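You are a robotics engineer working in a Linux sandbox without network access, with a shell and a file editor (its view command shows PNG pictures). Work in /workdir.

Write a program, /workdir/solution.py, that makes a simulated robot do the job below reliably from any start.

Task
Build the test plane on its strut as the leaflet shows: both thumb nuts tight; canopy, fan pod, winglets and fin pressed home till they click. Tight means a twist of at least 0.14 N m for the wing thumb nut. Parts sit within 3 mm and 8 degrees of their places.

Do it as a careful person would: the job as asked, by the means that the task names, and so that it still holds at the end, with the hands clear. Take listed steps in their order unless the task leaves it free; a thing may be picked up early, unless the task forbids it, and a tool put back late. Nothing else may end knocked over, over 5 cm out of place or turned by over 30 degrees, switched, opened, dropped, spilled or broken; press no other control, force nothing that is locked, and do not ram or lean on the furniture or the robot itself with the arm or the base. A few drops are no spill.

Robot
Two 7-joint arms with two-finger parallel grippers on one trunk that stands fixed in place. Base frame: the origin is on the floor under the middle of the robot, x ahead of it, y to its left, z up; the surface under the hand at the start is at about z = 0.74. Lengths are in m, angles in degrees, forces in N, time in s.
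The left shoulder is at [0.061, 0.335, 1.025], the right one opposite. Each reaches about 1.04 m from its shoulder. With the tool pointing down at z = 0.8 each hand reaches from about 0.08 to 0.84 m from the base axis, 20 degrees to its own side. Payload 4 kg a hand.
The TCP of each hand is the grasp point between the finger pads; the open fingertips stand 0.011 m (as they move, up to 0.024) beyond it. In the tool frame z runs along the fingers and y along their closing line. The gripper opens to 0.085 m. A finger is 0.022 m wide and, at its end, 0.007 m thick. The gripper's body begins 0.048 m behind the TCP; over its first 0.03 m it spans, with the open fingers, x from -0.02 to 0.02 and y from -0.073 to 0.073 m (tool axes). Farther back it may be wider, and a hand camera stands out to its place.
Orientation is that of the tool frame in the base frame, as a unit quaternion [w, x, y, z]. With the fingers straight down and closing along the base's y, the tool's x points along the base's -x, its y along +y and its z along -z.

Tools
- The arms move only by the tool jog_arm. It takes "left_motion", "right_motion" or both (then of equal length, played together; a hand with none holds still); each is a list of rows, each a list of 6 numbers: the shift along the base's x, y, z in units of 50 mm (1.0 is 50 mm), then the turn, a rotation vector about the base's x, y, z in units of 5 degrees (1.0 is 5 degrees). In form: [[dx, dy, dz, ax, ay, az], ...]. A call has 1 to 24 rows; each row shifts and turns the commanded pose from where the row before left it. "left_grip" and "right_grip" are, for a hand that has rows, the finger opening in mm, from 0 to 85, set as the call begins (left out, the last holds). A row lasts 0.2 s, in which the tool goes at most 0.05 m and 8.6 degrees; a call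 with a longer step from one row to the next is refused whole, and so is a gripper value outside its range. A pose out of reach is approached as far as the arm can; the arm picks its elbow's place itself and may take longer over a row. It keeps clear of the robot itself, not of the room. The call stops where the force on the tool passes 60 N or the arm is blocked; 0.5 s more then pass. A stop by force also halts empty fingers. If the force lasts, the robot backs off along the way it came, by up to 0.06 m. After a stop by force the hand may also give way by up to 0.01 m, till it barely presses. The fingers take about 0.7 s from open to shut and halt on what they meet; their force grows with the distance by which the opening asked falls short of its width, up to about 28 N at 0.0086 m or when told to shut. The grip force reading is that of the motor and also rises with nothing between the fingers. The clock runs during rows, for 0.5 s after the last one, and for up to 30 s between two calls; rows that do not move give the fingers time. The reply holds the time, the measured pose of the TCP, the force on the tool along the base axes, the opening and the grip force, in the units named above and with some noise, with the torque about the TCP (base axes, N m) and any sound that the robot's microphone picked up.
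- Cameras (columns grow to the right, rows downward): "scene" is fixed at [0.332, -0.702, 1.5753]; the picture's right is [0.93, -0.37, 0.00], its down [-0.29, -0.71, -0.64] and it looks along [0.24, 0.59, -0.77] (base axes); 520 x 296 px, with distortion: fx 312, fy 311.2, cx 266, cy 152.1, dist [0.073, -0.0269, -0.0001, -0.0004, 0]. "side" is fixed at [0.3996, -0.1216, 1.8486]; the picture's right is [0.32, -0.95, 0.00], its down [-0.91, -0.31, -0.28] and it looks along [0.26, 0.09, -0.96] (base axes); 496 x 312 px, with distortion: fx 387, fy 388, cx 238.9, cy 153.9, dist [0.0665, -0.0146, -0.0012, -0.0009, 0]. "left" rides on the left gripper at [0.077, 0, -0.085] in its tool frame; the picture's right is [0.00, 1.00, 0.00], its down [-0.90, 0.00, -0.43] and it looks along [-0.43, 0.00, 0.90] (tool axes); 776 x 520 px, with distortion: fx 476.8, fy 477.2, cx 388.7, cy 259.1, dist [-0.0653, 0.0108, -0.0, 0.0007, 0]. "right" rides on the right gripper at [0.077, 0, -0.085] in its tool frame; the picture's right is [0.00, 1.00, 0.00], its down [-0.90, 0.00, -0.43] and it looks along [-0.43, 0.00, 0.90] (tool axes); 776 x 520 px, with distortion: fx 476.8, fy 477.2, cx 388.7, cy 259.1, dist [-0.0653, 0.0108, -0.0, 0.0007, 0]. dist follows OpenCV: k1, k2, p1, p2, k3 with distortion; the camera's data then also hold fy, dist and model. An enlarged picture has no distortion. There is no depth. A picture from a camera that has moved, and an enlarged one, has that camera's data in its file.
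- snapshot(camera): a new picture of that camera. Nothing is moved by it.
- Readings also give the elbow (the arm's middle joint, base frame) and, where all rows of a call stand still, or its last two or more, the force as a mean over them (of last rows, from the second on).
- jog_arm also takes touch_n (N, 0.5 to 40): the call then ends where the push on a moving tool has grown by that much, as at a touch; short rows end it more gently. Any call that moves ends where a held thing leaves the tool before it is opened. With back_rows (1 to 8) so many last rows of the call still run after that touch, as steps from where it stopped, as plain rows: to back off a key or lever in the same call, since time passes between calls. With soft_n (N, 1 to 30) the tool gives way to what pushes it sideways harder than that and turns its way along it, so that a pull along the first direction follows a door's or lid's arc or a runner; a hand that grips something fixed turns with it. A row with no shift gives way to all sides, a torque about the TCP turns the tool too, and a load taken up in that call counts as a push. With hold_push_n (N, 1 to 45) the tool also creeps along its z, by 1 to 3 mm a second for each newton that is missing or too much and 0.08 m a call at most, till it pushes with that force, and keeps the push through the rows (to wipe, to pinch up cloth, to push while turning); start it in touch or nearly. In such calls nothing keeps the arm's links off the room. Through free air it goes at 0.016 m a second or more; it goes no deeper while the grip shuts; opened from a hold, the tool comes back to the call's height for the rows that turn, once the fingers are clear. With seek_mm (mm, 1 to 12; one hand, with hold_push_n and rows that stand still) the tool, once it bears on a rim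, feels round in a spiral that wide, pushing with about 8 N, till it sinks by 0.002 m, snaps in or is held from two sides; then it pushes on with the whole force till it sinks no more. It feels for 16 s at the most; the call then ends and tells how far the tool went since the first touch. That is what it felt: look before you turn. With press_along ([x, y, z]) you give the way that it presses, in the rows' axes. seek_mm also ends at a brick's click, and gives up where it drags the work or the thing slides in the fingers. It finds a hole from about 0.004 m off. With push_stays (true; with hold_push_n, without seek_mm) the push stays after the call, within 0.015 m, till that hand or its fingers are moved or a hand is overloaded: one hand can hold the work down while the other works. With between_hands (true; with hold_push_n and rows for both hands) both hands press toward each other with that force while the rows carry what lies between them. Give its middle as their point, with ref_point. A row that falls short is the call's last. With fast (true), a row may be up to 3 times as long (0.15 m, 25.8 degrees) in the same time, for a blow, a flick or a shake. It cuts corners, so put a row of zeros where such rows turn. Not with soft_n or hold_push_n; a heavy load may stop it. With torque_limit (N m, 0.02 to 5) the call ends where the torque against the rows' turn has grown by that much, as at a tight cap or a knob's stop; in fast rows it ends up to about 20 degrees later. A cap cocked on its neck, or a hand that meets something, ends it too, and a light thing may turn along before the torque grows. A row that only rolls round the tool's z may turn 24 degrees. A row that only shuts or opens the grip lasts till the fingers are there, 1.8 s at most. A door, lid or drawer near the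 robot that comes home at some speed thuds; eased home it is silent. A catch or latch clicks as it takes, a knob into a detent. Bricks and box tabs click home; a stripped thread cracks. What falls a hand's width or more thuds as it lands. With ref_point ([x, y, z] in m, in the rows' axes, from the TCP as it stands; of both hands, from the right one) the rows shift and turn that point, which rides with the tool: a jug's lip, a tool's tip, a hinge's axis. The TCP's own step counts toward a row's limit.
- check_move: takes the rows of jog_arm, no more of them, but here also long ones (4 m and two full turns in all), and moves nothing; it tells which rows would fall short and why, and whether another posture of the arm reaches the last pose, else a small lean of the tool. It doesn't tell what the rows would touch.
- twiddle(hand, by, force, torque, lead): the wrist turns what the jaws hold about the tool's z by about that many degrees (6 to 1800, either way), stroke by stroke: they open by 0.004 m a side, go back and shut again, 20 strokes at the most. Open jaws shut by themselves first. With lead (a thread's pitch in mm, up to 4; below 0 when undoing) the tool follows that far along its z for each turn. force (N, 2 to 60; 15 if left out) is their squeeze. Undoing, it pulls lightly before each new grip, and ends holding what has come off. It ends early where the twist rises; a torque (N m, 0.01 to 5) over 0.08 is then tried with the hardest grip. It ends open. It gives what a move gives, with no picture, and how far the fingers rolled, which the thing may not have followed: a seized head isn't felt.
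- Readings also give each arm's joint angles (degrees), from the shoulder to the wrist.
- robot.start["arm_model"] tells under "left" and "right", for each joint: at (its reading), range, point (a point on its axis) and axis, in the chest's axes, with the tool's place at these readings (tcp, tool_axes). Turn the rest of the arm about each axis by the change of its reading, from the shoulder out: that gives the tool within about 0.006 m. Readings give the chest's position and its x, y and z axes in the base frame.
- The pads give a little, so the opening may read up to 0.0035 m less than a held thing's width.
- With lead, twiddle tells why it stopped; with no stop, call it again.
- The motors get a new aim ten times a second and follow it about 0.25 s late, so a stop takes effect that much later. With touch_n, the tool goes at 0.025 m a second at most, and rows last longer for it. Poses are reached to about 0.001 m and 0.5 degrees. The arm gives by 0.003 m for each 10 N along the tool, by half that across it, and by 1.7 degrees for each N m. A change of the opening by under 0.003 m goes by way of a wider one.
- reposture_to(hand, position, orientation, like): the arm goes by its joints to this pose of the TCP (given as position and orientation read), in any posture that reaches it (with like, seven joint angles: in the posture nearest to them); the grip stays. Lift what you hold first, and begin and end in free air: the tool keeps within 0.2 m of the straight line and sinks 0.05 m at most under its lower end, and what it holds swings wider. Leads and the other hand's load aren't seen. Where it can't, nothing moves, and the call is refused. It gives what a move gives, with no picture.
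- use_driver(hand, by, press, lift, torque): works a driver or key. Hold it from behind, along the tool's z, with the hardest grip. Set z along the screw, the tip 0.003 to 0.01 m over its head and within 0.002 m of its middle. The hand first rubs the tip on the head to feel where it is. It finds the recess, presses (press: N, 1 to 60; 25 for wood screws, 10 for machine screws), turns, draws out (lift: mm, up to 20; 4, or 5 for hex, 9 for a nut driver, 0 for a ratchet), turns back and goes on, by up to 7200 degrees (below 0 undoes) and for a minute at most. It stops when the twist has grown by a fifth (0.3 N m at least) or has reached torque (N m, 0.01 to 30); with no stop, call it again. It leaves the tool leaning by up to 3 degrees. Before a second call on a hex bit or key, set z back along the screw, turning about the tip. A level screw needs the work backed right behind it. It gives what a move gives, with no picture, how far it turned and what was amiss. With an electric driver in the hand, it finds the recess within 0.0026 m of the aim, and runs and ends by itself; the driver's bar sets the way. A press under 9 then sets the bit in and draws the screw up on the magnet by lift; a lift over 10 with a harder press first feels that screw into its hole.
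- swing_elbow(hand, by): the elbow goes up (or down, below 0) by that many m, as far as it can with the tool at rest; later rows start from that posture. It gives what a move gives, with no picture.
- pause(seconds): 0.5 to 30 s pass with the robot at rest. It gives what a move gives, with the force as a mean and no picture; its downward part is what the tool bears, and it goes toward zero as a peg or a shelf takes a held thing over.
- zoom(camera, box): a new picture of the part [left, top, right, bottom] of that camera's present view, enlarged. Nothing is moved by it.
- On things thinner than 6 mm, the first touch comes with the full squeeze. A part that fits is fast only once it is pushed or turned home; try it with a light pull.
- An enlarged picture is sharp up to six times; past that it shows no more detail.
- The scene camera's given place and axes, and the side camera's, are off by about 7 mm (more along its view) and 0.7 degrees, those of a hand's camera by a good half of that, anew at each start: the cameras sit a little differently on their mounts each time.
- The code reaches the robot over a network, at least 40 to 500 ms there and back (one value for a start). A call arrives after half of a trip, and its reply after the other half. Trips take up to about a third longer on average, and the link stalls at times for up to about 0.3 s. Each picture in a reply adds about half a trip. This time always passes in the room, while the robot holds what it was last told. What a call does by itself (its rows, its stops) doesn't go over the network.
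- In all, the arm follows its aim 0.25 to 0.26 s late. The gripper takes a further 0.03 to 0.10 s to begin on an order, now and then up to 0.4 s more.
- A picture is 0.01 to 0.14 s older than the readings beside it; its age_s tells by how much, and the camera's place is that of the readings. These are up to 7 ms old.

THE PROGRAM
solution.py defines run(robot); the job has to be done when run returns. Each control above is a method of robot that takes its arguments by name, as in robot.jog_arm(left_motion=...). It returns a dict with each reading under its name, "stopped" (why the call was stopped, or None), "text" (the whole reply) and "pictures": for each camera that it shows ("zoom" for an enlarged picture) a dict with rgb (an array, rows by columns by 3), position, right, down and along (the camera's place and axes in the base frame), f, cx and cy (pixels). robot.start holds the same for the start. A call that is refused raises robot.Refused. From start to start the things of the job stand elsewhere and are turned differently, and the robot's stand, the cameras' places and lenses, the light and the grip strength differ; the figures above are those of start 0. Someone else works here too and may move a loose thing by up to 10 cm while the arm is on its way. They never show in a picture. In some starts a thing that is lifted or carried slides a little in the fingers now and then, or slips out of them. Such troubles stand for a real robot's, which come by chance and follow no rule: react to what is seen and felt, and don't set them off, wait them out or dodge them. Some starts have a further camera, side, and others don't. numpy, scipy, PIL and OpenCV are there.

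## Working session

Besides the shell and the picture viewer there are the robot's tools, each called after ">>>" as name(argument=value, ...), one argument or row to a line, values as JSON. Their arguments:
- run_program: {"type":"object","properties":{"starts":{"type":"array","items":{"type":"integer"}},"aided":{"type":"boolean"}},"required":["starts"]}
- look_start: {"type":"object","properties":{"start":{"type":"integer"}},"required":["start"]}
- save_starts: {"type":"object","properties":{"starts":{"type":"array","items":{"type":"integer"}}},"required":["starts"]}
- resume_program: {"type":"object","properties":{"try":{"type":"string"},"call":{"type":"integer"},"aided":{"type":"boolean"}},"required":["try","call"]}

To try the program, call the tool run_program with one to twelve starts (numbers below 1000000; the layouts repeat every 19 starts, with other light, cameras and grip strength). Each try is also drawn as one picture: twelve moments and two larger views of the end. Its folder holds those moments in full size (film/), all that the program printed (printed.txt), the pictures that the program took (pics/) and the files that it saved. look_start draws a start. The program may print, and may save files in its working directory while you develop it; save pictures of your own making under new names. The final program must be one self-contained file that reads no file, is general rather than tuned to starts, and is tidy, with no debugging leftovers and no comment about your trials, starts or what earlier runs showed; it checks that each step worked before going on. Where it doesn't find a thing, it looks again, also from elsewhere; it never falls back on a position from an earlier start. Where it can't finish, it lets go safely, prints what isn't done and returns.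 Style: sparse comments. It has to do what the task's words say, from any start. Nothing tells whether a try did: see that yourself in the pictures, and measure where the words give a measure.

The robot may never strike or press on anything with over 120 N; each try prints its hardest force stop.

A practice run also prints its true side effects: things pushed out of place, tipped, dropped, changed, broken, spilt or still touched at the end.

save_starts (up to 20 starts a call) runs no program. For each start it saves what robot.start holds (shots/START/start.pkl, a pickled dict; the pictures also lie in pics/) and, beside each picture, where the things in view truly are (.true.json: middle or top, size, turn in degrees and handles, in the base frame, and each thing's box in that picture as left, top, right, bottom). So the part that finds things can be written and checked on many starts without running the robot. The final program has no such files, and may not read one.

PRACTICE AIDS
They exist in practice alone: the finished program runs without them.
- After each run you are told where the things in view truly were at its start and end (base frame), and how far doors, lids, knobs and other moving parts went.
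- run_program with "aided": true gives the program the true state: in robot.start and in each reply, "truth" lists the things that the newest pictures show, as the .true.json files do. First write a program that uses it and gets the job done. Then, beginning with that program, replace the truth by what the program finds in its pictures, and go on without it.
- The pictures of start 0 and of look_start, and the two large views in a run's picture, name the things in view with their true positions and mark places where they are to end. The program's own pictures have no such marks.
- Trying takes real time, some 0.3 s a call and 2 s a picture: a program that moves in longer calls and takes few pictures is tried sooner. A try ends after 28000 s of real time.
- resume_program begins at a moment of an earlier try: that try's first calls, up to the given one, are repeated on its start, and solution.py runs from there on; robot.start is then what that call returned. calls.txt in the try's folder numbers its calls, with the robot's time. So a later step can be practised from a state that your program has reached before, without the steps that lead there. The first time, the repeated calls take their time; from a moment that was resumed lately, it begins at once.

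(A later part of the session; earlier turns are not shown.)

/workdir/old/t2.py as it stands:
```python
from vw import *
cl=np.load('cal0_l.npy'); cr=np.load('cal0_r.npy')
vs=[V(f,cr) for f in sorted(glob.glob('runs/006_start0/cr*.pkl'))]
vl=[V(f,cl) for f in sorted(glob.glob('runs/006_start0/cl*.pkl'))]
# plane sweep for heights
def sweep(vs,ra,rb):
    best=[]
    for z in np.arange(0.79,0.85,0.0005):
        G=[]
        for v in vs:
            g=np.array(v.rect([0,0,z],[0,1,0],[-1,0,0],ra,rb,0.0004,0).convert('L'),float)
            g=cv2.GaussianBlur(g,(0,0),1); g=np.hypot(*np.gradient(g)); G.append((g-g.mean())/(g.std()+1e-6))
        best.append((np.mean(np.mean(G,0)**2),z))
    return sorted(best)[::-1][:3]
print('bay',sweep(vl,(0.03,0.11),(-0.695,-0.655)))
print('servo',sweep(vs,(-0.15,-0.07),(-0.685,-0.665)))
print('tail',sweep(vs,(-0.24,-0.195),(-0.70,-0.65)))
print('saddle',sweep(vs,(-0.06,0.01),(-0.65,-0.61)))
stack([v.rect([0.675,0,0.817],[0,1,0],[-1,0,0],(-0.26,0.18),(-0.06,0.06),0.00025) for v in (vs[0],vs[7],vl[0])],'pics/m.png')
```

```bash
cd /workdir; cat src/e_scene.py; cat t5.py; cat mk.sh
```

```text
# ------------------------------------------------------------------- scene

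ON_TABLE = np.array([5e-3, 5e-3, 2e-4, 1e-5, 1e-5, 0.15])
IN_RACK = np.array([1e-3, 1e-3, 2e-4, 0.01, 0.01, 0.01])
ANY_WAY = np.array([5e-3, 5e-3, 8e-3, 0.2, 0.2, 0.1])
FALLEN = np.repeat([5e-3, 0.2], 3)
PROPPED = {"wing", "tailplane"}
ROUND, PLATES = {"thumb nut", "aerial"}, {"winglet", "fin"}
TWO_ENDED = {"servo", "canopy", "wing", "tailplane", "fan pod"}
RACK_SLOTS = [(kind, pose([0, y * MM, z * MM]))
              for kind, y, z in (("fin", 0, 4.8), ("winglet", -44.5, 11), ("winglet", -88, 11), ("aerial", -130, 8))]
RACK_DEPTH, KIT_RADIUS = 14 * MM, 0.62


class Part:
    """`T` is None while it is lost or in a hand; `views` show it where it is; `depth` is how far it is in a slot."""

    def __init__(self, kind):
        self.kind, self.shape = kind, SHAPES[kind]
        self.mounted, self.fell, self.hold, self.doubts = False, False, None, 0
        self.lose(None)

    @property
    def centre(self):
        return apply(self.T, self.shape.middle)

    @property
    def on_edge(self):
        return self.kind in PROPPED and abs(self.T[2, 2]) < 0.7

    @property
    def stances(self):
        if self.kind in ROUND:
            return {round(up[2], 1): np.r_[norm(up[:2]), 0, up[2]] for up in self.shape.stances}.values()
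        return self.shape.stances

    def lose(self, near):
        self.T, self.views, self.last_seen, self.depth = None, [], near, 0.0
        self.studied = self.sought = False


@functools.cache
def twins(kind):
    """The turns about its length after which a part has the same outline."""
    step = {"nose weight": 90, "battery": 180, "receiver": 180, "tailplane": 180}.get(kind, 360)
    return [turned(pose(), turn(EX, a), SHAPES[kind].middle) for a in range(0, 360, step)]


def turning(kind, A, B):
    return angle(A[:3, 2], B[:3, 2]) if kind in ROUND else apart(A, B)[1]


def shown_share(view, shape, T, others):
    points = apply(T, shape.skin[::len(shape.skin) // 40 + 1])
    return 1 - view.hidden(points, others).mean()


def best_views(views, shape, T, others, most=4):
    merits = [shown_share(v, shape, T, others) ** 2 * np.sqrt(v.f[0] / norm(T[:3, 3] - v.T[:3, 3])) for v in views]
    return [views[i] for i in np.argsort(merits)[::-1][:most] if merits[i] > 2]


def sweep(view, free, shape, colours, point):
    """The upright pose that agrees best with a patch of colour, after its score."""
    guesses = [onto_blob(view, free, shape, shape.resting(EZ, yaw, point), colours, point)
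               for yaw in np.arange(0, 360, 6 if shape.radius > 0.1 else 15)]
    return max(((likeness([(view, free)], shape, T)[0], T) for T in guesses), key=lambda guess: guess[0])


def attitudes(step):
    """Turns that cover all ways of lying."""
    tilts = np.arange(0, 181, 30)
    return [turn(EZ, yaw) @ turn(EX, tilt) @ turn(EZ, spin) for tilt in tilts for yaw in range(0, 360, step)
            for spin in np.linspace(0, 360, [1, 8, 12, 12, 12, 8, 1][tilt // 30], endpoint=False)]


def find_fuselage(views):
    sights = [(view, view.uncovered([])) for view in views]
    level = TABLE_Z + DECK_HEIGHT
    guesses = [pose(point - turn(EZ, yaw) @ [0.093, 0, 0], turn(EZ, yaw)) for view, free in sights
               for area, point in blobs(view, free, ["wood"], level, False) if 2e-3 < area < 5e-3 for yaw in range(0, 360, 6)]
    scores = [likeness(sights, FUSELAGE, T, False)[0] for T in guesses]
    return guesses[np.argmax(scores)] if max(scores, default=0) > 0.55 else None


def calibrate(views, T):
    """Fits the fuselage and the mount of the camera that took the views."""
    mount, best = views[0].mount, None
    for shift in [0 * EX] + [s * 6 * MM * axis for axis in (EX, EY, EZ) for s in (1, -1)]:
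        mount[:] = pose(shift)
        fit = fit_edges(views, FUSELAGE, T, [5e-3, 5e-3, 3e-4, 1e-5, 1e-5, 0.02],
                        [16, 13, 10, 8, 6, 5, 4, 3, 2, 1.5, 1, 1], mount_slack=np.repeat([4e-3, 8e-3], 3))
        if best is None or fit.score > best[0].score:
            best = fit, mount.copy()
        if fit.score > 0.53:
            break
    mount[:] = best[1]
    return best[0]


class Floor:
    """Where bare mat was seen, and how high the unknown things beside it may be."""
    CELL, CORNER, SIZE = 4 * MM, np.array([0.1, -1.1]), (290, 600)

    def __init__(self, views, known):
        cells = np.moveaxis(np.indices(self.SIZE), 0, -1) * self.CELL + self.CORNER
        self.points = np.dstack([cells, np.full(self.SIZE, TABLE_Z)])
        self.bare, taken = np.zeros((2,) + self.SIZE, bool)
        for view in views:
            pixels = view.project(self.points)
            seen = view.inside(pixels) & (norm(self.points - view.T[:3, 3]) < 0.9)
            x, y = pixels[seen].round().astype(int).T
            mat = view.colours == CODE["mat"]
            light = view.tones(0.7)[..., 0]
            sure = mat & (light > np.median(light[mat]) - 0.35) if mat.any() else mat
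            self.bare[seen] |= cv2.erode(sure.astype(np.uint8), np.ones((3, 3)))[y, x] > 0
            taken[seen] |= (view.uncovered(view.known + known) & ~mat)[y, x]
        taken = cv2.morphologyEx((taken & ~self.bare).astype(np.uint8), cv2.MORPH_OPEN, np.ones((2, 2))) > 0
        self.raise_over(taken)

    def raise_over(self, taken):
        # A wide thing may rise away from the robot as steeply as the leaflet does; past the mat's ends there may be a wall.
        depth = np.cumsum(taken, 0)
        depth -= np.maximum.accumulate(depth * self.bare, 0)
        wide = cv2.morphologyEx(taken.astype(np.uint8), cv2.MORPH_OPEN, np.ones((7, 7)))
        height = np.maximum(taken * 18 * MM, wide * np.sqrt(3) * self.CELL * (depth - 1.5)) * (np.cumsum(self.bare, 0) > 0)
        height[:, self.bare.sum(0) < 10] = 1
        self.top = TABLE_Z + cv2.dilate(height, np.ones((3, 3)))

    def cell(self, points):
        index = np.clip(np.round((points[..., :2] - self.CORNER) / self.CELL), 0, np.array(self.SIZE) - 1).astype(int)
        return index[..., 0], index[..., 1]

    def on_mat(self, point):
        i, j = self.cell(point)
        return self.bare[i - 8:i + 9, j - 8:j + 9].any()

    def gap_under(self, points):
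        return (points[:, 2] - self.top[self.cell(points)]).min()

    def room(self, things):
        """For each cell, the distance to the nearest that is not bare mat."""
        bare = (self.bare & (self.top <= TABLE_Z)).astype(np.uint8)
        for shape, T in things:
            for solid in shape.solids:
                cv2.fillConvexPoly(bare, cv2.convexHull(np.c_[self.cell(apply(T, solid.corners))[::-1]].astype(np.int32)), 0)
        return cv2.distanceTransform(bare, cv2.DIST_L2, 5) * self.CELL


class Scene:
    """What is known of the fuselage, the rack, the parts and the mat around them."""

    def __init__(self, plane, places, wide_views=()):
        self.plane, self.rack, self.places, self.filled = plane, None, places, {}
        kinds = ["wing", "tailplane", "canopy", "battery", "fan pod", "servo", "servo", "receiver", "nose weight",
                 "thumb nut", "thumb nut"] + [kind for kind, _ in RACK_SLOTS]
        self.parts = [Part(kind) for kind in kinds]
        self.wide_views, self.floor = wide_views, None

    def things(self, but=()):
        fixed = [(FUSELAGE, self.plane)] + [(RACK, self.rack)] * (self.rack is not None)
        return fixed + [(p.shape, p.T) for p in self.parts if p.T is not None and p not in but]

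    def base(self, place):
        """The shape and pose of the thing that carries the place."""
        if place.base is None:
            return FUSELAGE, self.plane
        part = self.filled.get(place.base)
        return SHAPES[place.base.kind], self.seat(place.base) if part is None else part.T

    def seat(self, place):
        return self.base(place)[1] @ place.T

    def planned(self, before=None):
        """The parts still to be mounted, in their places."""
        places = itertools.takewhile(lambda place: place is not before, self.places)
        return [(SHAPES[place.kind], self.seat(place)) for place in places if place not in self.filled]

    def settle(self, part, T, views, depth=0.0):
        part.T, part.views, part.depth = T, list(views), depth
        for view in self.wide_views:
            view.known.append((part.shape, T))

    def map_floor(self):
        self.floor = Floor(self.wide_views, self.things())

    def fill(self, place, part):
        part.mounted, self.filled[place] = True, part

    def catches(self):
        return sum(place.clicks for place in self.filled)

    def empty(self, place):
        if place in self.filled:
            self.filled.pop(place).mounted = False

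    def find_rack(self, views):
        others = self.things()
        for view in views:
            free = view.uncovered(others)
            for area, point in blobs(view, free, ["dark", "red", "navy"], TABLE_Z + 17 * MM):
                if not 0.0095 < area < 0.02 or norm(point - self.plane[:3, 3]) > KIT_RADIUS:
                    continue
                score, T = sweep(view, free, RACK, ["dark"], point)
                if score < 0.5:
                    continue
                seen = best_views(views, RACK, T, others)
                T = fit_edges(seen, RACK, T, ON_TABLE, [10, 6, 4], others).T
                fits = [fit_edges(seen, RACK, start @ pose(EY * along * MM), ON_TABLE, [5, 3, 2, 1.5], others)
                        for start in (T, turned(T, turn(EZ, 180), apply(T, RACK.middle))) for along in range(-24, 25, 8)]
                sights = [(v, v.uncovered(others)) for v in seen]
                fit = max(fits, key=lambda fit: 2 * fit.score + sum(
                    likeness(sights, SHAPES[kind], fit.T @ slot, False)[0] for kind, slot in RACK_SLOTS if kind != "aerial"))
                if fit.score > 0.35:
                    self.rack = fit.T
                    return

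    def find_racked(self, part, views):
        """Looks for the part in the slots of its kind that no other part fills."""
        others = self.things([part])
        for T in [self.rack @ slot for kind, slot in RACK_SLOTS if kind == part.kind and self.rack is not None]:
            seen = best_views(views, part.shape, T, others)
            fit = fit_edges(seen, part.shape, T, IN_RACK, [2, 1.5, 1], others)
            alike = likeness([(v, v.uncovered([t for t in others if t[0] is not RACK])) for v in seen], part.shape, T, False)[0]
            vacant = all(norm(P[:3, 3] - T[:3, 3]) > 0.02 for shape, P in others if shape is part.shape)
            if alike > 0.55 and fit.score > 0.32 and vacant:
                return self.settle(part, T, views, RACK_DEPTH)

    def refit(self, part, T, views, reaches):
        others = self.things([part])
        if part.kind in PROPPED and not part.depth:
            fit = fit_edges(views, part.shape, T, ANY_WAY, reaches, others)
            if angle(fit.T[:3, 2], EZ) > 6 or fit.T[2, 3] > TABLE_Z + 5 * MM:
                return fit
            T, reaches = part.shape.landed(fit.T, EZ), reaches[-4:]
        slack = (IN_RACK if part.depth else ON_TABLE) * np.r_[[1] * 5, part.kind not in ROUND or T[2, 2] ** 2 < 0.9]
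        return fit_edges(views, part.shape, T, slack, reaches, others)

    def either_end(self, part, T, views, reaches):
        """The fits from the pose and from its half turn, the better first."""
        fit = self.refit(part, T, views, reaches)
        if part.kind not in TWO_ENDED or abs(fit.T[2, 2]) < 0.7:
            return fit, fit
        other = self.refit(part, turned(fit.T, turn(fit.T[:3, 2], 180), apply(fit.T, part.shape.middle)), views, reaches)
        return (fit, other) if fit.score >= other.score else (other, fit)

    def check(self, part, view):
        """Refines the part's pose from a close view; tells whether it is still there."""
        others = self.things([part])
        if shown_share(view, part.shape, part.T, others) < 0.3:
            return True
        earlier = best_views(part.views, part.shape, part.T, others, 2) if part.kind in PROPPED else []
        fit = self.refit(part, part.T, [view] + earlier, [3, 2, 1.5, 1, 0.7])
        free = view.uncovered([thing for thing in others if not (part.depth and thing[0] in (RACK, FUSELAGE))])
        alike, area = likeness([(view, free)], part.shape, fit.T, not part.depth)
        if area > 60 * MM ** 2 and (alike < 0.5 or fit.score < (0.35 if part.kind in PROPPED else 0.55) * 0.8 ** part.doubts):
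            part.doubts += 1
            return False
        self.settle(part, fit.T, part.views + [view], part.depth)
        return True

    def aligned(self, place, view, others, but=()):
        """The pose of the place's base as this view shows it."""
        shape, T = self.base(place)
        mounted = [(p.shape, p.T) for p in self.parts if p.mounted and p not in but and p.shape is not shape]
        if place.base is None:
            return fit_edges([view], joined([(shape, T)] + mounted, T), T, [1e-3, 1e-3, 1e-4, 1e-5, 1e-5, 1e-3],
                             [2, 1.5, 1, 0.7], others).T
        return fit_edges([view], shape, T, [1e-3, 1e-3, 2e-4, 1e-5, 1e-5, 4e-3], [2.5, 1.5, 1, 0.7], others + mounted).T

    def in_place(self, part, place, view):
        """The part's pose in or just over its place, measured against the base; None if it is not to be seen there."""
        seen = self.aligned(place, view, [(part.shape, part.T)], [part]) @ inv(self.base(place)[1])
        others = [(shape, seen @ P) for shape, P in self.things([part])]
        slack = [6e-4, 6e-4, 1e-3, 0.02, 0.02, 0.01 * (part.kind not in ROUND)]
        fits = [fit_edges([view], part.shape, shifted(seen @ part.T, lift * MM * EZ), slack, [2, 1.5, 1, 0.7], others)
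                for lift in (0, 3, 6, 9)]
        fit = max(fits, key=lambda fit: fit.score + 0.12 * (fit is fits[0]))
        alike = likeness([(view, view.uncovered([]))], part.shape, fit.T, False)[0]
        return inv(seen) @ fit.T if fit.score > 0.45 and fit.count > 15 and alike > 0.25 else None

    def recognise(self, part, views):
        """Looks for the part, upright on the mat, among the patches of colour that nothing else accounts for."""
        shape, others = part.shape, self.things([part])
        colours = {s.colour for s in shape.solids}
        free = {view: view.uncovered(others) for view in views}
        seeds = [(abs(np.log(area / shape.size)), view, point) for view in views
                 for area, point in blobs(view, free[view], colours, TABLE_Z + 12 * MM)
                 if 0.25 < area / shape.size < 2.5 and norm(point - self.plane[:3, 3]) < KIT_RADIUS]
        best, tried = (0, None), []
        for _, view, point in sorted(seeds, key=lambda seed: seed[0]):
            if sum(norm(point - p) < 0.02 for p in tried) > 1 or best[0] > 1.4:
                continue
            tried.append(point)
            score, T = sweep(view, free[view], shape, colours, point)
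            if score > 0.4:
                seen = best_views(views, shape, T, others)
                reaches = [12, 9, 6, 4, 3, 2, 1.5, 1] if part.kind in PROPPED else [4, 3, 2, 1.5, 1]
                fit = self.either_end(part, T, seen, reaches)[0]
                alike = likeness([(v, free[v]) for v in seen], shape, fit.T)[0]
                if alike > 0.6 and alike + fit.score > best[0]:
                    best = alike + fit.score, fit.T
        if best[0] > 1.0:
            self.settle(part, best[1], views)

    def sights(self, part, views, level):
        """The views with their pixels in which nothing else can hide the part at that level, or be taken for it."""
        kin = set().union(*(group for group in KIN if part.shape.colour in group))
        covers = [(piece, T) for shape, T in self.things([part]) for piece in shape.pieces
                  if piece.colour in kin or apply(T, piece.corners)[:, 2].max() > level]
        return [(view, view.uncovered(covers)) for view in views]

    def rays(self, part, view):
        """The unexplained patches of the part's colour: the rays through them to the table, and their relative sizes."""
        eye, shape = view.T[:3, 3], part.shape
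        return [(eye, point - eye, area / shape.size) for level in (TABLE_Z, np.inf)
                for area, point in blobs(*self.sights(part, [view], level)[0], [shape.colour], TABLE_Z, False)
                if 0.12 < area / shape.size < 5]

    def sightings(self, part, rays, earlier):
        """Points where the rays meet earlier ones, or mat that used to be bare, the likeliest first."""
        shape, found, points = part.shape, [], []
        for (a, u, size_a), (b, v, size_b) in itertools.product(rays, earlier):
            if norm(a - b) > 0.04 and angle(u, v) > 12:
                s, t = np.linalg.lstsq(np.c_[u, -v], b - a, rcond=None)[0]
                point, miss = (a + s * u + b + t * v) / 2, norm(a + s * u - b - t * v) / (0.3 * shape.radius + 2 * MM)
                if miss < 1 and TABLE_Z - 5 * MM < point[2] < 0.89 and self.floor.on_mat(point):
                    found.append((miss + np.abs(np.log([size_a * s * s, size_b * t * t])).sum(), point))
        for eye, way, size in rays:
            point = eye + way * (1 + 8 * MM / way[2])
            if self.floor.bare[self.floor.cell(point)] and size > 0.25:
                found.append((2 + 2 * abs(np.log(size)), point))
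        for _, point in sorted(found, key=lambda pair: pair[0]):
            if all(norm(point - other) > 0.6 * shape.radius for other in points):
                points.append(point)
        return points

    def guesses(self, part, point, views):
        """The poses at the point that agree best with the views, on the table and in any attitude, with their scores."""
        shape, step = part.shape, 10 if part.shape.radius > 0.06 else 20
        centre = np.vstack([piece.skin for piece in shape.pieces if piece.colour == shape.colour]).mean(0)
        sights = self.sights(part, [view.coarse(point, shape.radius / 25) for view in views], point[2])
        lying = [shape.resting(up, yaw, point) for up in part.stances for yaw in range(0, 360, step // 2)]
        lying = [shifted(T, (point - apply(T, centre)) * [1, 1, 0]) for T in lying]
        lying = [T for T in lying if abs(apply(T, centre)[2] - point[2]) < 6 * MM + 0.3 * shape.radius]
        loose = [pose(point - R @ centre, R) for R in attitudes(step)]
        depths = [TABLE_Z - apply(T, shape.corners)[:, 2].min() for T in loose]
        loose = [shifted(T, EZ * max(depth, 0)) for T, depth in zip(loose, depths) if depth < 4 * MM + 0.3 * shape.radius]
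        found = [], []
        for poses, best in zip((lying, loose), found):
            for score, T in sorted(((likeness(sights, shape, T, False)[0], T) for T in poses), key=lambda guess: -guess[0])[:150]:
                if len(best) < 12 and all(turning(part.kind, T, other @ twin) > 25 for _, other in best for twin in twins(part.kind)):
                    best.append((score, T))
        return found

    def identify(self, part, point, views):
        """Settles how the part lies near the point from two close views, if a pose fits them."""
        shape, others, fits = part.shape, self.things([part]), []
        seen = self.sightings(part, *(self.rays(part, view) for view in views))
        point = next((other for other in seen if norm(other - point) < 0.025 + shape.radius / 2), point)
        sights = self.sights(part, [view.coarse(point, shape.radius / 50) for view in views], point[2])
        reaches = [max(shape.radius / MM * share, 2) for share in (0.25, 0.2, 0.14, 0.1, 0.06, 0.03)] + [1.5, 1, 0.7]
        props = np.vstack([apply(T, other.skin) for other, T in others])

        def attempt(T, lying, least=0.45):
            if likeness(sights, shape, T, False)[0] > least:
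                fit = fit_edges(views, shape, T, ON_TABLE if lying else FALLEN, reaches, others)
                sunk = max(TABLE_Z - 1.5 * MM - apply(fit.T, shape.corners)[:, 2].min(), 0)
                propped = part.kind == "fan pod" or shape.distance(apply(inv(fit.T), props)) < 4 * MM
                merit = fit.score + likeness(sights, shape, fit.T, False)[0] - 50 * sunk
                fits.append((merit - (0 if lying else 0.06 if propped else 0.2), fit))

        def best():
            return max(fits, key=lambda rated: rated[0])

        for guesses, lying in zip(self.guesses(part, point, views), (True, False)):
            for _, T in guesses:
                attempt(T, lying, 0.2)
        merit = 0
        while fits and best()[0] > max(merit + 0.04, 0.7):
            merit, fit = best()
            for R in [*Rotation.create_group("O").as_matrix(), *(turn(axis, 20) for axis in np.r_[np.eye(3), -np.eye(3)])]:
                attempt(fit.T @ turned(pose(), R, shape.middle), False)
            T = best()[1].T
            for up in [max(shape.stances, key=lambda up: up @ T[2, :3]), *part.stances]:
                attempt(shape.landed(T, up), True)
        if merit > (1.15 if part.sought else 1.35) and best()[1].score > 0.55:
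            T = max((best()[1].T @ twin for twin in twins(part.kind)), key=lambda T: T[2, 2])
            if part.kind in ROUND:
                T = T @ pose(R=turn(EZ, heading(T[2, :3])))
            self.settle(part, T, views)
import glob,re
for f in sorted(glob.glob('runs/03[2-9]_*/log.txt')+glob.glob('runs/04*/log.txt')):
    L=open(f).read().split('\n'); 
    for i,l in enumerate(L):
        if re.match(r'== MOVE thumb nut \w+ mount',l):
            out=[]; hold=None
            for m in L[i+1:i+70]:
                if m.startswith(('== MOVE','== SITS','!! NOT S','!! TROUBLE')): out.append(m[:6]); break
                if m.startswith('   hold'): hold=m; out.append(('SLID ' if 'SLID' in m else '')+re.sub(r'.*true \(','',m)[:18])
                elif hold and 'grip=' in m: out.append('|')
                elif hold and ('touch_n=4' in m or 'hold_push' in m) and '|' not in out:
                    z=re.search(r'-> \[\s*\S+\s+\S+\s+(\S+?)\s*\]',m)[1]; out.append(('S' if 'seek' in m else 'P' if 'hold_push' in m else 'T' if 'TOUCH' in m else '')+z)
            if any(o[0] in 'STP' for o in out[1:-1]) or out[-1]!='== SIT': print(f[5:16],*out)
            else: print('   ok',*out[:2],end='')
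#!/bin/bash
# mk.sh [RESUME expr] [STOP_AT expr] [extra files]
cd /workdir; r=${1:-None}; s=${2:-None}; shift; shift; (cat src/*.py dbg.py; echo "RESUME=$r; STOP_AT=$s"; cat /dev/null "$@") > solution.py; python3 -c "import solution"; python3 -m pyflakes solution.py 2>/dev/null | head; date
```

```bash
cd /workdir; python3 t5.py | tr -s ' ' | sed 's/ok/\nok/g' | cut -c1-160 | tail -90; grep -n 'MOVE thumb nut' runs/041_start85/log.txt
```

```text
032_start47 [0.4, -0.4, 0.3], T868.2 T868.2 S861.2 | == SIT
032_start47 [0.4, 0.2, -0.6], T867.1 P862.5 | == SIT
032_start49 [1.3, -0.2, -0.7], T866.6 T867. S861.6 | == SIT
 
ok [-0.3, -0.4, -0.7] 862.9033_start51 !! TRO
033_start51 [0.2, -0.3, -0.2], T867.5 T867.5 S861.6 | == SIT
033_start51 [1.2, 0.4, 0.3], 1 T869.4 T864.4 | == SIT
033_start52 [0.6, -0.0, 0.0], T867.1 T867.1 S861.3 | == SIT
033_start52 !! TRO
033_start52 [0.4, 0.4, -0.7], T863. | == SIT
033_start55 [-0.1, 0.3, 0.3], T867.1 T867.3 S862.8 | | | !! NOT
033_start55 [0.5, -0.1, 0.7], T870.4 T870.5 S864.1 | == SIT
 
ok [-0.2, 0.5, 0.1], 863.2033_start56 [0.0, -0.4, 0.0], T867.8 T868. S861.4 | == SIT
033_start56 [-0.2, -0.1, -0.8] T868.1 T868.1 S860.7 | == SIT
034_start52 !! TRO
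034_start52 [0.7, 0.3, -0.5], T863.4 | == SIT
 
ok [1.0, 0.1, 0.7], 3 864.8034_start53 [0.0, -0.1, -0.3], T867. T867.5 S862.1 | == SIT
034_start53 [-0.3, -0.1, -0.5] T868.1 T863.5 | == SIT
034_start55 [0.0, 0.3, 0.0], 0 868.3 T868.3 S861.6 | == SIT
034_start55 [-0.0, 0.4, -0.6], T867. 862.1 | == SIT
035_start57 [1.7, 0.1, -0.3], T866.8 T866.8 S860.9 | == SIT
035_start57 [-0.1, 0.4, -0.5], T868.3 P863.9 | == SIT
035_start58 [0.2, 0.3, -0.2], T863.4 | == SIT
 
ok [1.6, -0.1, -0.0], 863.8035_start61 [1.0, -0.2, -0.1], T866.3 T861.6 | == SIT
035_start61 [1.2, -0.1, -0.4], T866.7 P862.7 | == SIT
 
ok [0.4, 0.2, -0.3], 863.6035_start63 [-0.2, -0.1, -0.3] T866.8 P862.4 | == SIT
035_start65 [1.5, 0.2, -0.5], T867.5 T867.2 S856.1 | == SIT
035_start65 [0.3, 0.2, -0.2], T867.5 T867.3 S859.3 P859.1 | == SIT
036_start59 [-0.5, 0.0, -0.1], T866.4 T867. S860.2 | == SIT
036_start59 [-0.2, -0.5, -0.3] T867.9 T867.1 P862.5 | == SIT
036_start62 [0.3, 0.4, -0.6], T866.8 T866.6 S860.8 | == SIT
 
ok [-0.1, 0.2, -0.2], 861.6036_start64 [-0.4, 0.1, -0.2], T867.2 T867.2 S861. | == SIT
036_start64 [1.6, 0.5, -0.3], T869.4 T869.2 S863.5 | == SIT
036_start66 [1.5, -0.7, -0.8], T861.9 | == SIT
036_start66 [1.2, -0.0, 0.1], T861.5 | == SIT
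037_start65 [1.4, 0.2, -0.6], T868.2 T867.9 S861.5 | == SIT
037_start65 [0.9, -0.3, -0.6], T866.9 T866.9 S860.4 | == SIT
037_start68 [0.0, 0.4, -0.1], T866.7 T867.4 S861.1 | == SIT
037_start68 [1.6, -0.0, -0.7], T868.4 T868.4 S861.8 | == SIT
 
ok [1.2, 0.1, -0.3], 861.5 
ok [0.9, 0.2, -0.7], 862.7037_start70 [0.9, -0.4, -0.6], T867.9 T868.1 S861.9 | == SIT
037_start70 [0.5, 0.4, 0.1], 0 T867.4 T867.3 S861.5 | == SIT
037_start71 [1.6, -0.5, -0.4], T867.5 T867.6 S861.3 | == SIT
 
ok [1.4, 0.1, -1.0], 863.7037_start73 [1.5, 0.0, -0.0], T868.2 T867.1 P862.5 | == SIT
 
ok [-0.0, 0.1, -0.2], 862.7038_start74 [-0.0, -0.3, 0.3], T868.8 T868.9 S862.6 | == SIT
038_start74 [0.2, 0.2, -0.5], T869.3 T869. S863.2 | == SIT
038_start75 [0.5, 0.1, 0.1], 1 T868.2 T867.7 S861.9 | == SIT
038_start75 !! TRO
038_start75 [-0.3, 0.2, 0.0], T862.4 | == SIT
 
ok [-0.7, -0.3, 0.0], 862.1038_start76 [1.5, 0.2, -0.2], T867.1 P862.9 | == SIT
038_start77 [0.8, 0.6, -0.3], T867.4 T867.4 S861.2 | == SIT
038_start77 [1.6, 0.2, -0.7], T862.6 | == SIT
038_start78 !! TRO
 
ok [-0.7, 0.7, -0.5], 862.9038_start78 [0.3, 0.1, -1.1], T862.6 | == SIT
038_start79 [-0.3, -0.1, -0.1] T868.3 T868.4 S861.9 | == SIT
038_start79 !! TRO
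038_start79 [0.3, -0.4, -0.2], T867.4 T862. | == SIT
038_start80 [0.1, 0.1, -0.5], T867.1 T862. | == SIT
 
ok [0.9, 0.6, -0.9], 862.3 
ok [1.4, 0.3, -0.2], 862.3 
ok [-0.2, -0.1, -0.3] 861.7041_start80 SLID [0.1, 0.2, -2.5], T860.4 P860.4 | == SIT
 
ok [0.7, -0.8, -0.4], 862.6 
ok [0.0, 0.1, 0.4], 1 863. 
ok [0.1, 0.5, -0.7], 863.9041_start83 [0.8, 0.1, -0.9], T868.2 T868.7 S862.2 | == SIT
 
ok [-0.1, 0.1, -0.6], 863.1041_start85 [1.3, 0.3, -0.7], T867.1 T867.4 S861.6 | == SIT
041_start85 [1.6, -0.3, -2.6], T866.1 P866.1 | | | !! NOT
 
ok [0.2, -0.3, -0.8], 864. 
ok [0.9, 0.0, -0.2], 863.8041_start87 [1.0, 0.0, -0.9], T861.6 | == SIT
 
ok [-0.3, -0.1, -0.7] 862.8041_start88 [0.8, 0.3, 0.0], 0 T867.3 T867.9 S861.3 | == SIT
041_start88 [0.6, 0.2, -0.7], T869.2 T869.3 S861.4 | == SIT
041_start89 [1.1, -0.4, 0.2], T867.1 T866.7 S861.1 | == SIT
 
ok [0.6, -0.2, -0.4], 862.8
357:== MOVE thumb nut left mount w20 sqTrue tilt 0/0 cost 0.0 from [728.  196.9 739.9] [-0.  0.  0.] to [586.7 144.5 833.9] [90.  0.  0.]
390:== MOVE thumb nut left mount w20 sqTrue tilt 0/0 cost 0.2 from [ 371.8 -139.   740. ] [0. 0. 0.] to [662.7 144.5 833.9] [90.  0.  0.]
491:== MOVE thumb nut right relay w20 sqTrue tilt 44/60 cost 3.6 from [690.6 135.7 839.2] [ 89.3 -13.9 180. ] to [400.  134.2 749.8] [90. 90.  0.]
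552:== MOVE thumb nut right relay w20 sqTrue tilt 53/50 cost 3.9 from [690.6 136.3 839.5] [  81.7  -12.6 -180. ] to [420.  -65.8 749.8] [90. 90.  0.]
611:== MOVE thumb nut right relay w20 sqTrue tilt 63/40 cost 4.0 from [690.7 135.2 839.3] [ 92.7 -13.1 180. ] to [400.  134.2 749.8] [90. 90.  0.]
671:== MOVE thumb nut right relay w20 sqTrue tilt 48/55 cost 4.7 from [690.5 134.8 839.5] [ 82.  -13.2 180. ] to [400.  134.2 749.8] [90. 90.  0.]
731:== MOVE thumb nut right relay w20 sqTrue tilt 64/40 cost 5.0 from [690.5 134.6 839.3] [  91.5  -13.7 -180. ] to [400.  134.2 749.8] [90. 90.  0.]
```

```bash
cd /workdir; cat dbg.py
```

```text
# ======== development only
import pickle, os, time, glob, sys, traceback
from PIL import Image
def desc(T): return f"{np.round(T[:3,3]*1000,1)} {np.round(Rotation.from_matrix(T[:3,:3]).as_euler('ZYX',degrees=True),1)}"
np.set_printoptions(suppress=True,linewidth=200)
FAILS=collections.Counter(); MOST_FAILS=6; LOG=None; TRUTH=[None]; NC=[0]; NP=[0]; TT=[0]
def log(*a): print(*a,file=LOG,flush=True)
class Wrap:
    def __init__(s,r): s.r=r; s.start=r.start; s.Refused=r.Refused
    def __getattr__(s,n):
        f=getattr(s.r,n)
        def g(**k):
            try: r=f(**k)
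            except s.Refused as e: log('!! REFUSED',n,k if n!='jog_arm' else '',e); raise
            NC[0]+=1
            if n in('snapshot','zoom'): TRUTH[0]=r.get('truth'); return r
            side=k.get('hand') or ('left' if 'left_motion' in k else 'right'); TT[0]=r['t']
            ex=[l for l in r['text'].split('\n') if not l.startswith(('left_','right_','chest','t:','left j','right j'))]
            ex=[l.replace('the commanded pose is now the measured one','').replace("the commanded pose now lies on the row's line, as far along as the tool got",'').replace('the force on the tool changed by as much as was asked','TOUCH') for l in ex]
            o={a:(len(b) if 'motion' in a else np.round(b,2).tolist() if a!='hand' else '') for a,b in k.items() if a not in('like','orientation','position','hand')}
            w,x,y,z=r[side+'_orientation']; R=Rotation.from_quat([x,y,z,w]).as_matrix()
            log(f"#{NC[0]} t{r['t']:.0f} {n[:4]} {side[0]}",' '.join(f"{a.split('_')[-1] if a.startswith(side) else a}={b}" for a,b in o.items()),'->',np.round(np.array(r[side+'_position'])*1000,1),f"tilt{angle(R[:,2],-EZ):.0f}",'F',r[side+'_ft_force'],f"w{r[side+'_grip_width']*1000:.1f}",'J',np.round(r[side+'_joint angles'])[[2,6]],*ex)
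            return r
        return g
_picture=Hand.picture
def picture(self,target=None,radius=0.0):
    v=_picture(self,target,radius); NP[0]+=1; v.name=f'v{NC[0]:03d}'
    Image.fromarray(v.rgb).save(v.name+'.jpg',quality=93)
    pickle.dump(dict(position=v.stated[:3,3],right=v.stated[:3,0],down=v.stated[:3,1],along=v.stated[:3,2],f=v.f[0],fy=v.f[1],cx=v.c[0],cy=v.c[1],dist=v.dist,mount=v.mount.copy(),tool=self.at,opening=self.opening,side=self.side,truth=TRUTH[0]),open(v.name+'.pk','wb'))
    log(f'#{NC[0]} picture',v.name,'zoom' if target is not None else 'wide'); return v
Hand.picture=picture
_fit=fit_edges; FITS=[]
def kind_of(shape): return next((k for k,s in SHAPES.items() if s is shape),'fuselage' if shape is FUSELAGE else 'rack' if shape is RACK else 'joined')
def fit_edges(views,shape,T,*a,**k):
    f=_fit(views,shape,T,*a,**k); who=[sys._getframe(i).f_code.co_name for i in (1,2,3)]
    if who[0]=='<genexpr>' and who[1]=='in_hand' or who[0] in('rated','attempt'): return f
    if 'recognise' not in who and 'find_rack' not in who and len(views):
        d=inv(T)@f.T
        log('   fit',who[who[0]=='refit'],kind_of(shape),f'score {f.score:.2f} n{f.count}','moved',np.round(d[:3,3]*1000,1),np.round(rotvec(d[:3,:3]),1))
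        FITS.append((views[0].name,kind_of(shape),T,f.T,who[who[0]=='refit'])); pickle.dump(FITS,open('fits.pk','wb'))
    return f
_like=likeness
def likeness(*a,**k):
    r=_like(*a,**k)
    if sys._getframe(1).f_code.co_name in('check','in_place','find_racked','inspect'): log('   alike',round(r[0],2),round(r[1]/MM**2))
    return r
_rec=Scene.recognise
def recognise(self,part,views,*a,**k):
    t=time.process_time(); r=_rec(self,part,views,*a,**k); log('  recognise',part.kind,len(views),a,k,part.T is not None and desc(part.T),f'{time.process_time()-t:.1f}s'); return r
Scene.recognise=recognise
_sg=Scene.sightings
def sightings(self,part,rays,earlier):
    r=_sg(self,part,rays,earlier); log('  sightings',part.kind,len(rays),len(earlier),[np.round(p*1000).tolist() for p in r[:4]],'true',truth_of(part.kind,part.last_seen if part.last_seen is not None else EZ)); return r
Scene.sightings=sightings
_gu=Scene.guesses
def guesses(self,part,point,views):
    t=time.process_time(); r=_gu(self,part,point,views); log('  guesses',np.round(point*1000),[[round(float(s),2) for s,_ in x[:2]] for x in r],f'{time.process_time()-t:.1f}s'); return r
Scene.guesses=guesses
_id=Scene.identify
def identify(self,part,point,views):
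    t=time.process_time(); _id(self,part,point,views); t=time.process_time()-t; ok=part.T is not None; gs=[pose(point-part.shape.middle)]; T=part.T if ok else gs[0]
    pickle.dump(dict(kind=part.kind,index=self.parts.index(part),point=point,guesses=gs,views=[v.name for v in views],T=part.T,things=[(kind_of(s),P) for s,P in self.things([part])]),open(f'ident{NC[0]:03d}.pk','wb'))
    f=_fit(views,part.shape,T,np.full(6,1e-6),[0.7],self.things([part])); c=apply(T,part.shape.middle)
    log('== FOUND' if ok else '!! NOT IDENTIFIED',part.kind,np.round(c*1000,1),'up',np.round(T[2,:3],2),f'tilt {angle(T[:3,2],EZ):.0f} score {f.score:.2f} alike {_like(self.sights(part,views,c[2]),part.shape,T,False)[0]:.2f} {t:.1f}s','true',truth_of(part.kind,c))
Scene.identify=identify
_ft=Builder.find_top
def find_top(self,part):
    _ft(self,part); log('== TOP',part.studied,np.round(part.T[2,:3],2),truth_of(part.kind,part.centre))
Builder.find_top=find_top
_fin=Builder.finish
def finish(self,part,place,*a,**k):
    r=_fin(self,part,place,*a,**k); log('== DONE' if r else '!! NOT DONE',part.kind); return r
Builder.finish=finish
_pr=Builder.press
def press(self,*a): log('== PRESS'); return _pr(self,*a)
Builder.press=press
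_shift=Builder.shift
def shift(self,part,place,move):
    t=lambda w:f"{angle(w.poses[0][:3,2],-EZ):.0f}"
    log('== MOVE',part.kind,move.hand.side,'relay' if move.offset is None else 'mount',f'w{move.grasp.width:.0f} sq{move.grasp.square} tilt {t(move.pick[0])}/{t(move.put[0])} cost {move.cost:.1f} from',desc(part.T),'to',desc(move.goal))
    try: return _shift(self,part,place,move)
    except Trouble as e: log('!! TROUBLE',e); raise
Builder.shift=shift
_ver=Builder.sits
def sits(self,part,place,*a,**k):
    r=_ver(self,part,place,*a,**k)
    log('== SITS' if r else '!! NOT SITS',part.kind,part.T is not None and desc(inv(self.scene.seat(place))@part.T),truth_of(part.kind,self.scene.seat(place)[:3,3])); return r
Builder.sits=sits
TRUE_NAMES={'battery':'flight battery','servo':'tail servo','wing':'main wing','fin':'tail fin','thumb nut':'wing thumb nut'}
def truth_of(kind,near):
    ts=[t for t in TRUTH[0] or [] if t['name']==TRUE_NAMES.get(kind,kind)]
    if not ts: return None
    t=min(ts,key=lambda t:norm(np.array(t['centre'])-near)); return t['centre'],t['yaw'],t['tilt']
_inh=Builder.in_hand
def in_hand(self,hand,part,view,*a):
    hold=part.hold; h=_inh(self,hand,part,view,*a); d=h@inv(hold); c=apply(hold,part.shape.middle); slid=abs((apply(d,c)-c)[2])>0.6*MM or (norm(rotvec(d[:3,:3]))>3.5)
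    t=truth_of(part.kind,apply(hand.at,c)); e=t and (np.round((apply(inv(hand.at),np.array(t[0])-hand.offset)-c)*1000,1).tolist(),t[2],round(angle((hand.at@hold)[:3,2],EZ)))
    log('   hold',part.kind,'!! SLID' if slid else '',np.round((apply(d,c)-c)*1000,1),np.round(rotvec(d[:3,:3]),1),'true',e)
    FITS.append((view.name,part.kind,hand.at@hold,hand.at@h,'in_hand'))
    return h
Builder.in_hand=in_hand
def save(b):
    sc=b.scene; ix=lambda p:sc.parts.index(p)
    pickle.dump(dict(plane=sc.plane,rack=sc.rack,floor=(sc.floor.bare,sc.floor.top.astype(np.float16)),parts=[{k:v for k,v in p.__dict__.items() if k not in('shape','views')} for p in sc.parts],filled={sc.places.index(pl):ix(p) for pl,p in sc.filled.items()},tight=[sc.places.index(p) for p in b.tight],hands=[(h.mount,h.offset,h.aim) for h in b.hands]),open(f'state{NC[0]:03d}.pk','wb'))
    log('-- state',NC[0])
_step=Builder.step
def step(self,place):
    if STOP_AT and place.kind==STOP_AT: raise SystemExit
    save(self)
    try: return _step(self,place)
    except Trouble as e:
        log('!! step',e); FAILS[place]+=1+3*('not to be found' in str(e))
        if FAILS[place]>=MOST_FAILS: give_up(self,place)
        raise
Builder.step=step
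def give_up(b,place): raise SystemExit
_tighten=Builder.tighten
def tighten(self,place):
    save(self); log('== TIGHTEN')
    try: return _tighten(self,place)
    except Trouble as e:
        log('!! tighten',e); FAILS[place]+=1
        if FAILS[place]>=MOST_FAILS: raise SystemExit
        raise
Builder.tighten=tighten
def restore(b,path):
    d=pickle.load(open(path,'rb')); sc=b.scene=Scene(d['plane'],leaflet()); sc.rack=d['rack']
    sc.floor=Floor([],[]); sc.floor.bare=d['floor'][0]; sc.floor.top=np.where(d['floor'][1]<0.745,TABLE_Z,d['floor'][1].astype(float))
    for p,x in zip(sc.parts,d['parts']): p.__dict__.update(x)
    sc.filled={sc.places[i]:sc.parts[j] for i,j in d['filled'].items()}; b.tight={sc.places[i] for i in d['tight']}
    for h,(m,o,a) in zip(b.hands,d['hands']): h.mount[:]=m; h.offset=o; h.take(h.reply); h.aim=h.at
    b.ear.clicks=sc.catches(); b.planner=Planner(sc,b.hands); sc.map_floor=lambda:None
import builtins
def print(*a,**k):
    if a and a[0]=='Trying again:': return
    builtins.print(*a,**k)
_run=run; _init=Hand.__init__
def run(robot):
    global LOG
    LOG=open('log.txt','w'); robot=Wrap(robot)
    if RESUME:
        folder,call=RESUME; NC[0]=call
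        st=pickle.load(open(f"/workdir/shots/{int(folder.split('start')[1])%19}/start.pkl",'rb'))
        Hand.__init__=lambda s,r,side,start,ear:_init(s,r,side,st,ear)
        Builder.survey=lambda b:restore(b,f'/workdir/runs/{folder}/state{call:03d}.pk')
    try: _run(robot)
    except SystemExit: print('stopped on purpose')
    except Exception: log(traceback.format_exc()); print(traceback.format_exc()[-600:])
    print('sim time',TT[0],'calls',NC[0],'pictures',NP[0],'cpu',round(time.process_time()))
_drag=Builder.drag
def drag(self,part,move):
    log('== DRAG',part.kind,move.hand.side,desc(part.T),'to',desc(move.goal),'tool',desc(move.pick[0].poses[0])); return _drag(self,part,move)
Builder.drag=drag
```

```bash
cd /workdir; sed -n '486,512p;550,566p;609,625p' runs/041_start85/log.txt | cut -c1-230; cat t6.py
```

```text
#282 t535 jog_ l motion=3 -> [680.2 117.4 933.4] tilt6 F [0.4, 0.7, 0.5] w84.7 J [-8. 65.]
#283 picture v283 zoom
  sightings thumb nut 1 1 [[691.0, 138.0, 832.0], [692.0, 89.0, 748.0]] true ([0.691, 0.137, 0.833], -171.0, 167)
  guesses [691. 138. 832.] [[], [0.94, 0.94]] 1.2s
== FOUND thumb nut [690.6 137.1 833.5] up [ 0.24  0.   -0.97] tilt 166 score 0.86 alike 0.95 3.5s true ([0.691, 0.137, 0.833], -171.0, 167)
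== MOVE thumb nut right relay w20 sqTrue tilt 44/60 cost 3.6 from [690.6 135.7 839.2] [ 89.3 -13.9 180. ] to [400.  134.2 749.8] [90. 90.  0.]
#284 t544 jog_ l motion=14 -> [ 298.9  331.6 1055.2] tilt0 F [0.2, 0.3, -0.1] w84.7 J [ 7. -1.]
#285 t547 jog_ r motion=13 grip=34.0 -> [689.8  74.4 967. ] tilt44 F [0.5, 0.5, -0.3] w34.3 J [ -4. -95.]
#286 t548 jog_ r motion=4 -> [689.3  72.  899.8] tilt44 F [-0.6, 0.8, -0.7] w34.3 J [ -6. -88.]
#287 picture v287 zoom
   fit check thumb nut score 0.87 n76 moved [-0.2  0.2 -0.1] [ 0. -0.  0.]
   alike 0.55 71
#288 t552 jog_ r touch_n=4 motion=9 -> [692.6 118.  854.6] tilt44 F [-0.6, 0.2, -0.5] w34.3 J [ -6. -90.]
#289 t553 jog_ r touch_n=4 motion=2 -> [692.7 118.5 853.1] tilt44 F [-0.2, -0.6, 0.9] w34.3 J [ -6. -90.] stopped in row 2 (right hand): TOUCH; 
#290 t554 jog_ r motion=1 grip=34.0 -> [692.7 118.4 853.1] tilt44 F [-0.2, -0.2, 0.4] w34.3 J [ -6. -90.]
#291 t556 jog_ r motion=6 -> [692.1  72.7 900. ] tilt44 F [-0.5, -0.3, 0.2] w34.3 J [ -6. -88.]
!! TROUBLE the fingers missed the thumb nut
!! step the fingers missed the thumb nut
-- state 291
#292 t561 jog_ r motion=24 grip=85.0 -> [652.8 108.  970.1] tilt23 F [-0.3, -0.2, 0.0] w85.2 J [-20.  46.]
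#293 t564 jog_ r motion=13 grip=85.0 -> [630.8 128.7 968.8] tilt15 F [-0.1, 0.6, 0.2] w85.2 J [-29. 132.]
#294 t566 repo r  -> [630.  128.  969.5] tilt15 F [0.2, -0.5, 0.0] w85.2 J [ -2. 141.]
#295 t568 jog_ r motion=3 -> [630.3 126.9 936. ] tilt15 F [-0.9, 0.4, -0.3] w85.2 J [ -3. 141.]
#296 picture v296 zoom
   fit aligned joined score 0.73 n129 moved [ 0.9 -0.8  0. ] [ 0. -0.  0.]
   fit in_place thumb nut score 0.15 n56 moved [ 0.  -0.1  0.2] [-0.  0.  0.]
   fit in_place thumb nut score 0.12 n56 moved [ 0. -0.  0.] [ 0. -0.  0.]
  guesses [691. 138. 832.] [[], [0.94, 0.93]] 0.9s
== FOUND thumb nut [690.8 137.6 833.9] up [ 0.22  0.   -0.98] tilt 167 score 0.80 alike 0.93 4.7s true ([0.691, 0.137, 0.833], -170.0, 167)
== MOVE thumb nut right relay w20 sqTrue tilt 53/50 cost 3.9 from [690.6 136.3 839.5] [  81.7  -12.6 -180. ] to [420.  -65.8 749.8] [90. 90.  0.]
#317 t615 jog_ l motion=14 -> [ 297.5  328.1 1058.3] tilt0 F [0.7, -0.5, 0.0] w84.7 J [13. -4.]
#318 t618 jog_ r motion=13 grip=34.0 -> [681.4  67.7 967.2] tilt53 F [-0.6, 0.8, 0.2] w34.5 J [-38.  81.]
#319 t620 repo r  -> [680.9  65.6 969.9] tilt53 F [-0.3, -0.1, 0.2] w34.5 J [-2. 99.]
#320 t622 jog_ r motion=4 -> [680.1  68.1 892.8] tilt53 F [0.3, 0.7, 0.0] w34.5 J [ -6. 108.]
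#321 picture v321 zoom
   fit check thumb nut score 0.88 n72 moved [-1.4 -0.4 -0.3] [ 0. -0.  0.]
   alike 0.0 0
#322 t625 jog_ r touch_n=4 motion=9 -> [688.2 116.2 852.3] tilt53 F [0.9, 0.2, 0.1] w34.5 J [ -5. 107.]
#323 t626 jog_ r touch_n=4 motion=2 -> [687.9 116.8 852.1] tilt53 F [-0.2, 0.5, 0.3] w34.5 J [ -5. 107.] stopped in row 2 (right hand): TOUCH; 
#324 t627 jog_ r motion=1 grip=34.0 -> [688.  116.6 852.1] tilt53 F [0.2, 0.1, 2.4] w34.5 J [ -5. 107.]
#325 t629 jog_ r motion=6 -> [680.8  63.  891.5] tilt53 F [-0.6, -0.8, 0.3] w34.5 J [ -6. 109.]
!! TROUBLE the fingers missed the thumb nut
!! step the fingers missed the thumb nut
-- state 325
  guesses [691. 137. 832.] [[], [0.94, 0.93]] 1.0s
== FOUND thumb nut [690.6 136.5 833.7] up [ 0.23 -0.   -0.97] tilt 167 score 0.86 alike 0.95 4.8s true ([0.691, 0.136, 0.833], -171.0, 167)
== MOVE thumb nut right relay w20 sqTrue tilt 63/40 cost 4.0 from [690.7 135.2 839.3] [ 92.7 -13.1 180. ] to [400.  134.2 749.8] [90. 90.  0.]
#349 t683 jog_ l motion=14 -> [ 302.5  329.1 1055.4] tilt0 F [-0.4, -0.1, -0.3] w84.7 J [14. -4.]
#350 t687 jog_ r motion=15 grip=34.0 -> [694.5  53.5 971. ] tilt63 F [-0.5, -0.4, 0.8] w34.0 J [-45.  93.]
#351 t690 repo r  -> [695.1  56.  970.1] tilt63 F [-0.2, 0.4, 0.0] w34.0 J [ -2. 107.]
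#352 t691 jog_ r motion=5 -> [695.6  56.6 876.8] tilt63 F [-0.6, 0.7, 0.4] w34.0 J [ -5. 116.]
#353 picture v353 zoom
   fit check thumb nut score 0.90 n76 moved [-1.4  0.  -0.3] [-0. -0. -0.]
   alike 0.0 0
#354 t695 jog_ r touch_n=4 motion=9 -> [692.1 112.1 849.5] tilt63 F [0.7, 0.3, 1.1] w34.0 J [ -4. 114.]
#355 t696 jog_ r touch_n=4 motion=2 -> [692.3 115.  849.5] tilt63 F [0.5, 1.3, 3.1] w34.0 J [ -5. 114.] stopped in row 2 (right hand): TOUCH; 
#356 t697 jog_ r motion=1 grip=34.0 -> [692.2 114.2 849.4] tilt63 F [0.1, 0.5, 2.3] w34.0 J [ -5. 114.]
#357 t698 jog_ r motion=6 -> [695.2  54.5 878.5] tilt63 F [0.4, -0.2, 0.1] w34.0 J [ -5. 116.]
!! TROUBLE the fingers missed the thumb nut
!! step the fingers missed the thumb nut
-- state 357
from t2 import *
F='041_start85'
print([f for f in sorted(os.listdir('runs/'+F)) if f.startswith(('state','ident'))])
sc,hands,pl=setup(F,291)
ims=[]
for n,at in (('v287',[692.7,118.5,853.1]),('v321',[687.9,116.8,852.1])):
    v=run_view(F,n); ims.append(Image.open(f'runs/{F}/{n}.jpg').resize((776,520)))
    off=pk(f'runs/{F}/state291.pk')['hands'][1][1]; T=pose(np.array(at)*MM-off,v.tool[:3,:3]); g=gripper(34)
    print(n,off,desc(T))
    for shape,P in sc.things():
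        pts=apply(inv(T),apply(P,shape.skin)); d=np.min([(pts@s.planes[:,:3].T+s.planes[:,3]).max(1) for s in g.solids],0)
        if d.min()<0.01: print('  ',[k for k,s in SHAPES.items() if s is shape],round(d.min()*1000,1),np.round(pts[d.argmin()]*1000,1),np.round(apply(T,pts[d.argmin()])*1000,1))
stack(ims,cols=2)
```

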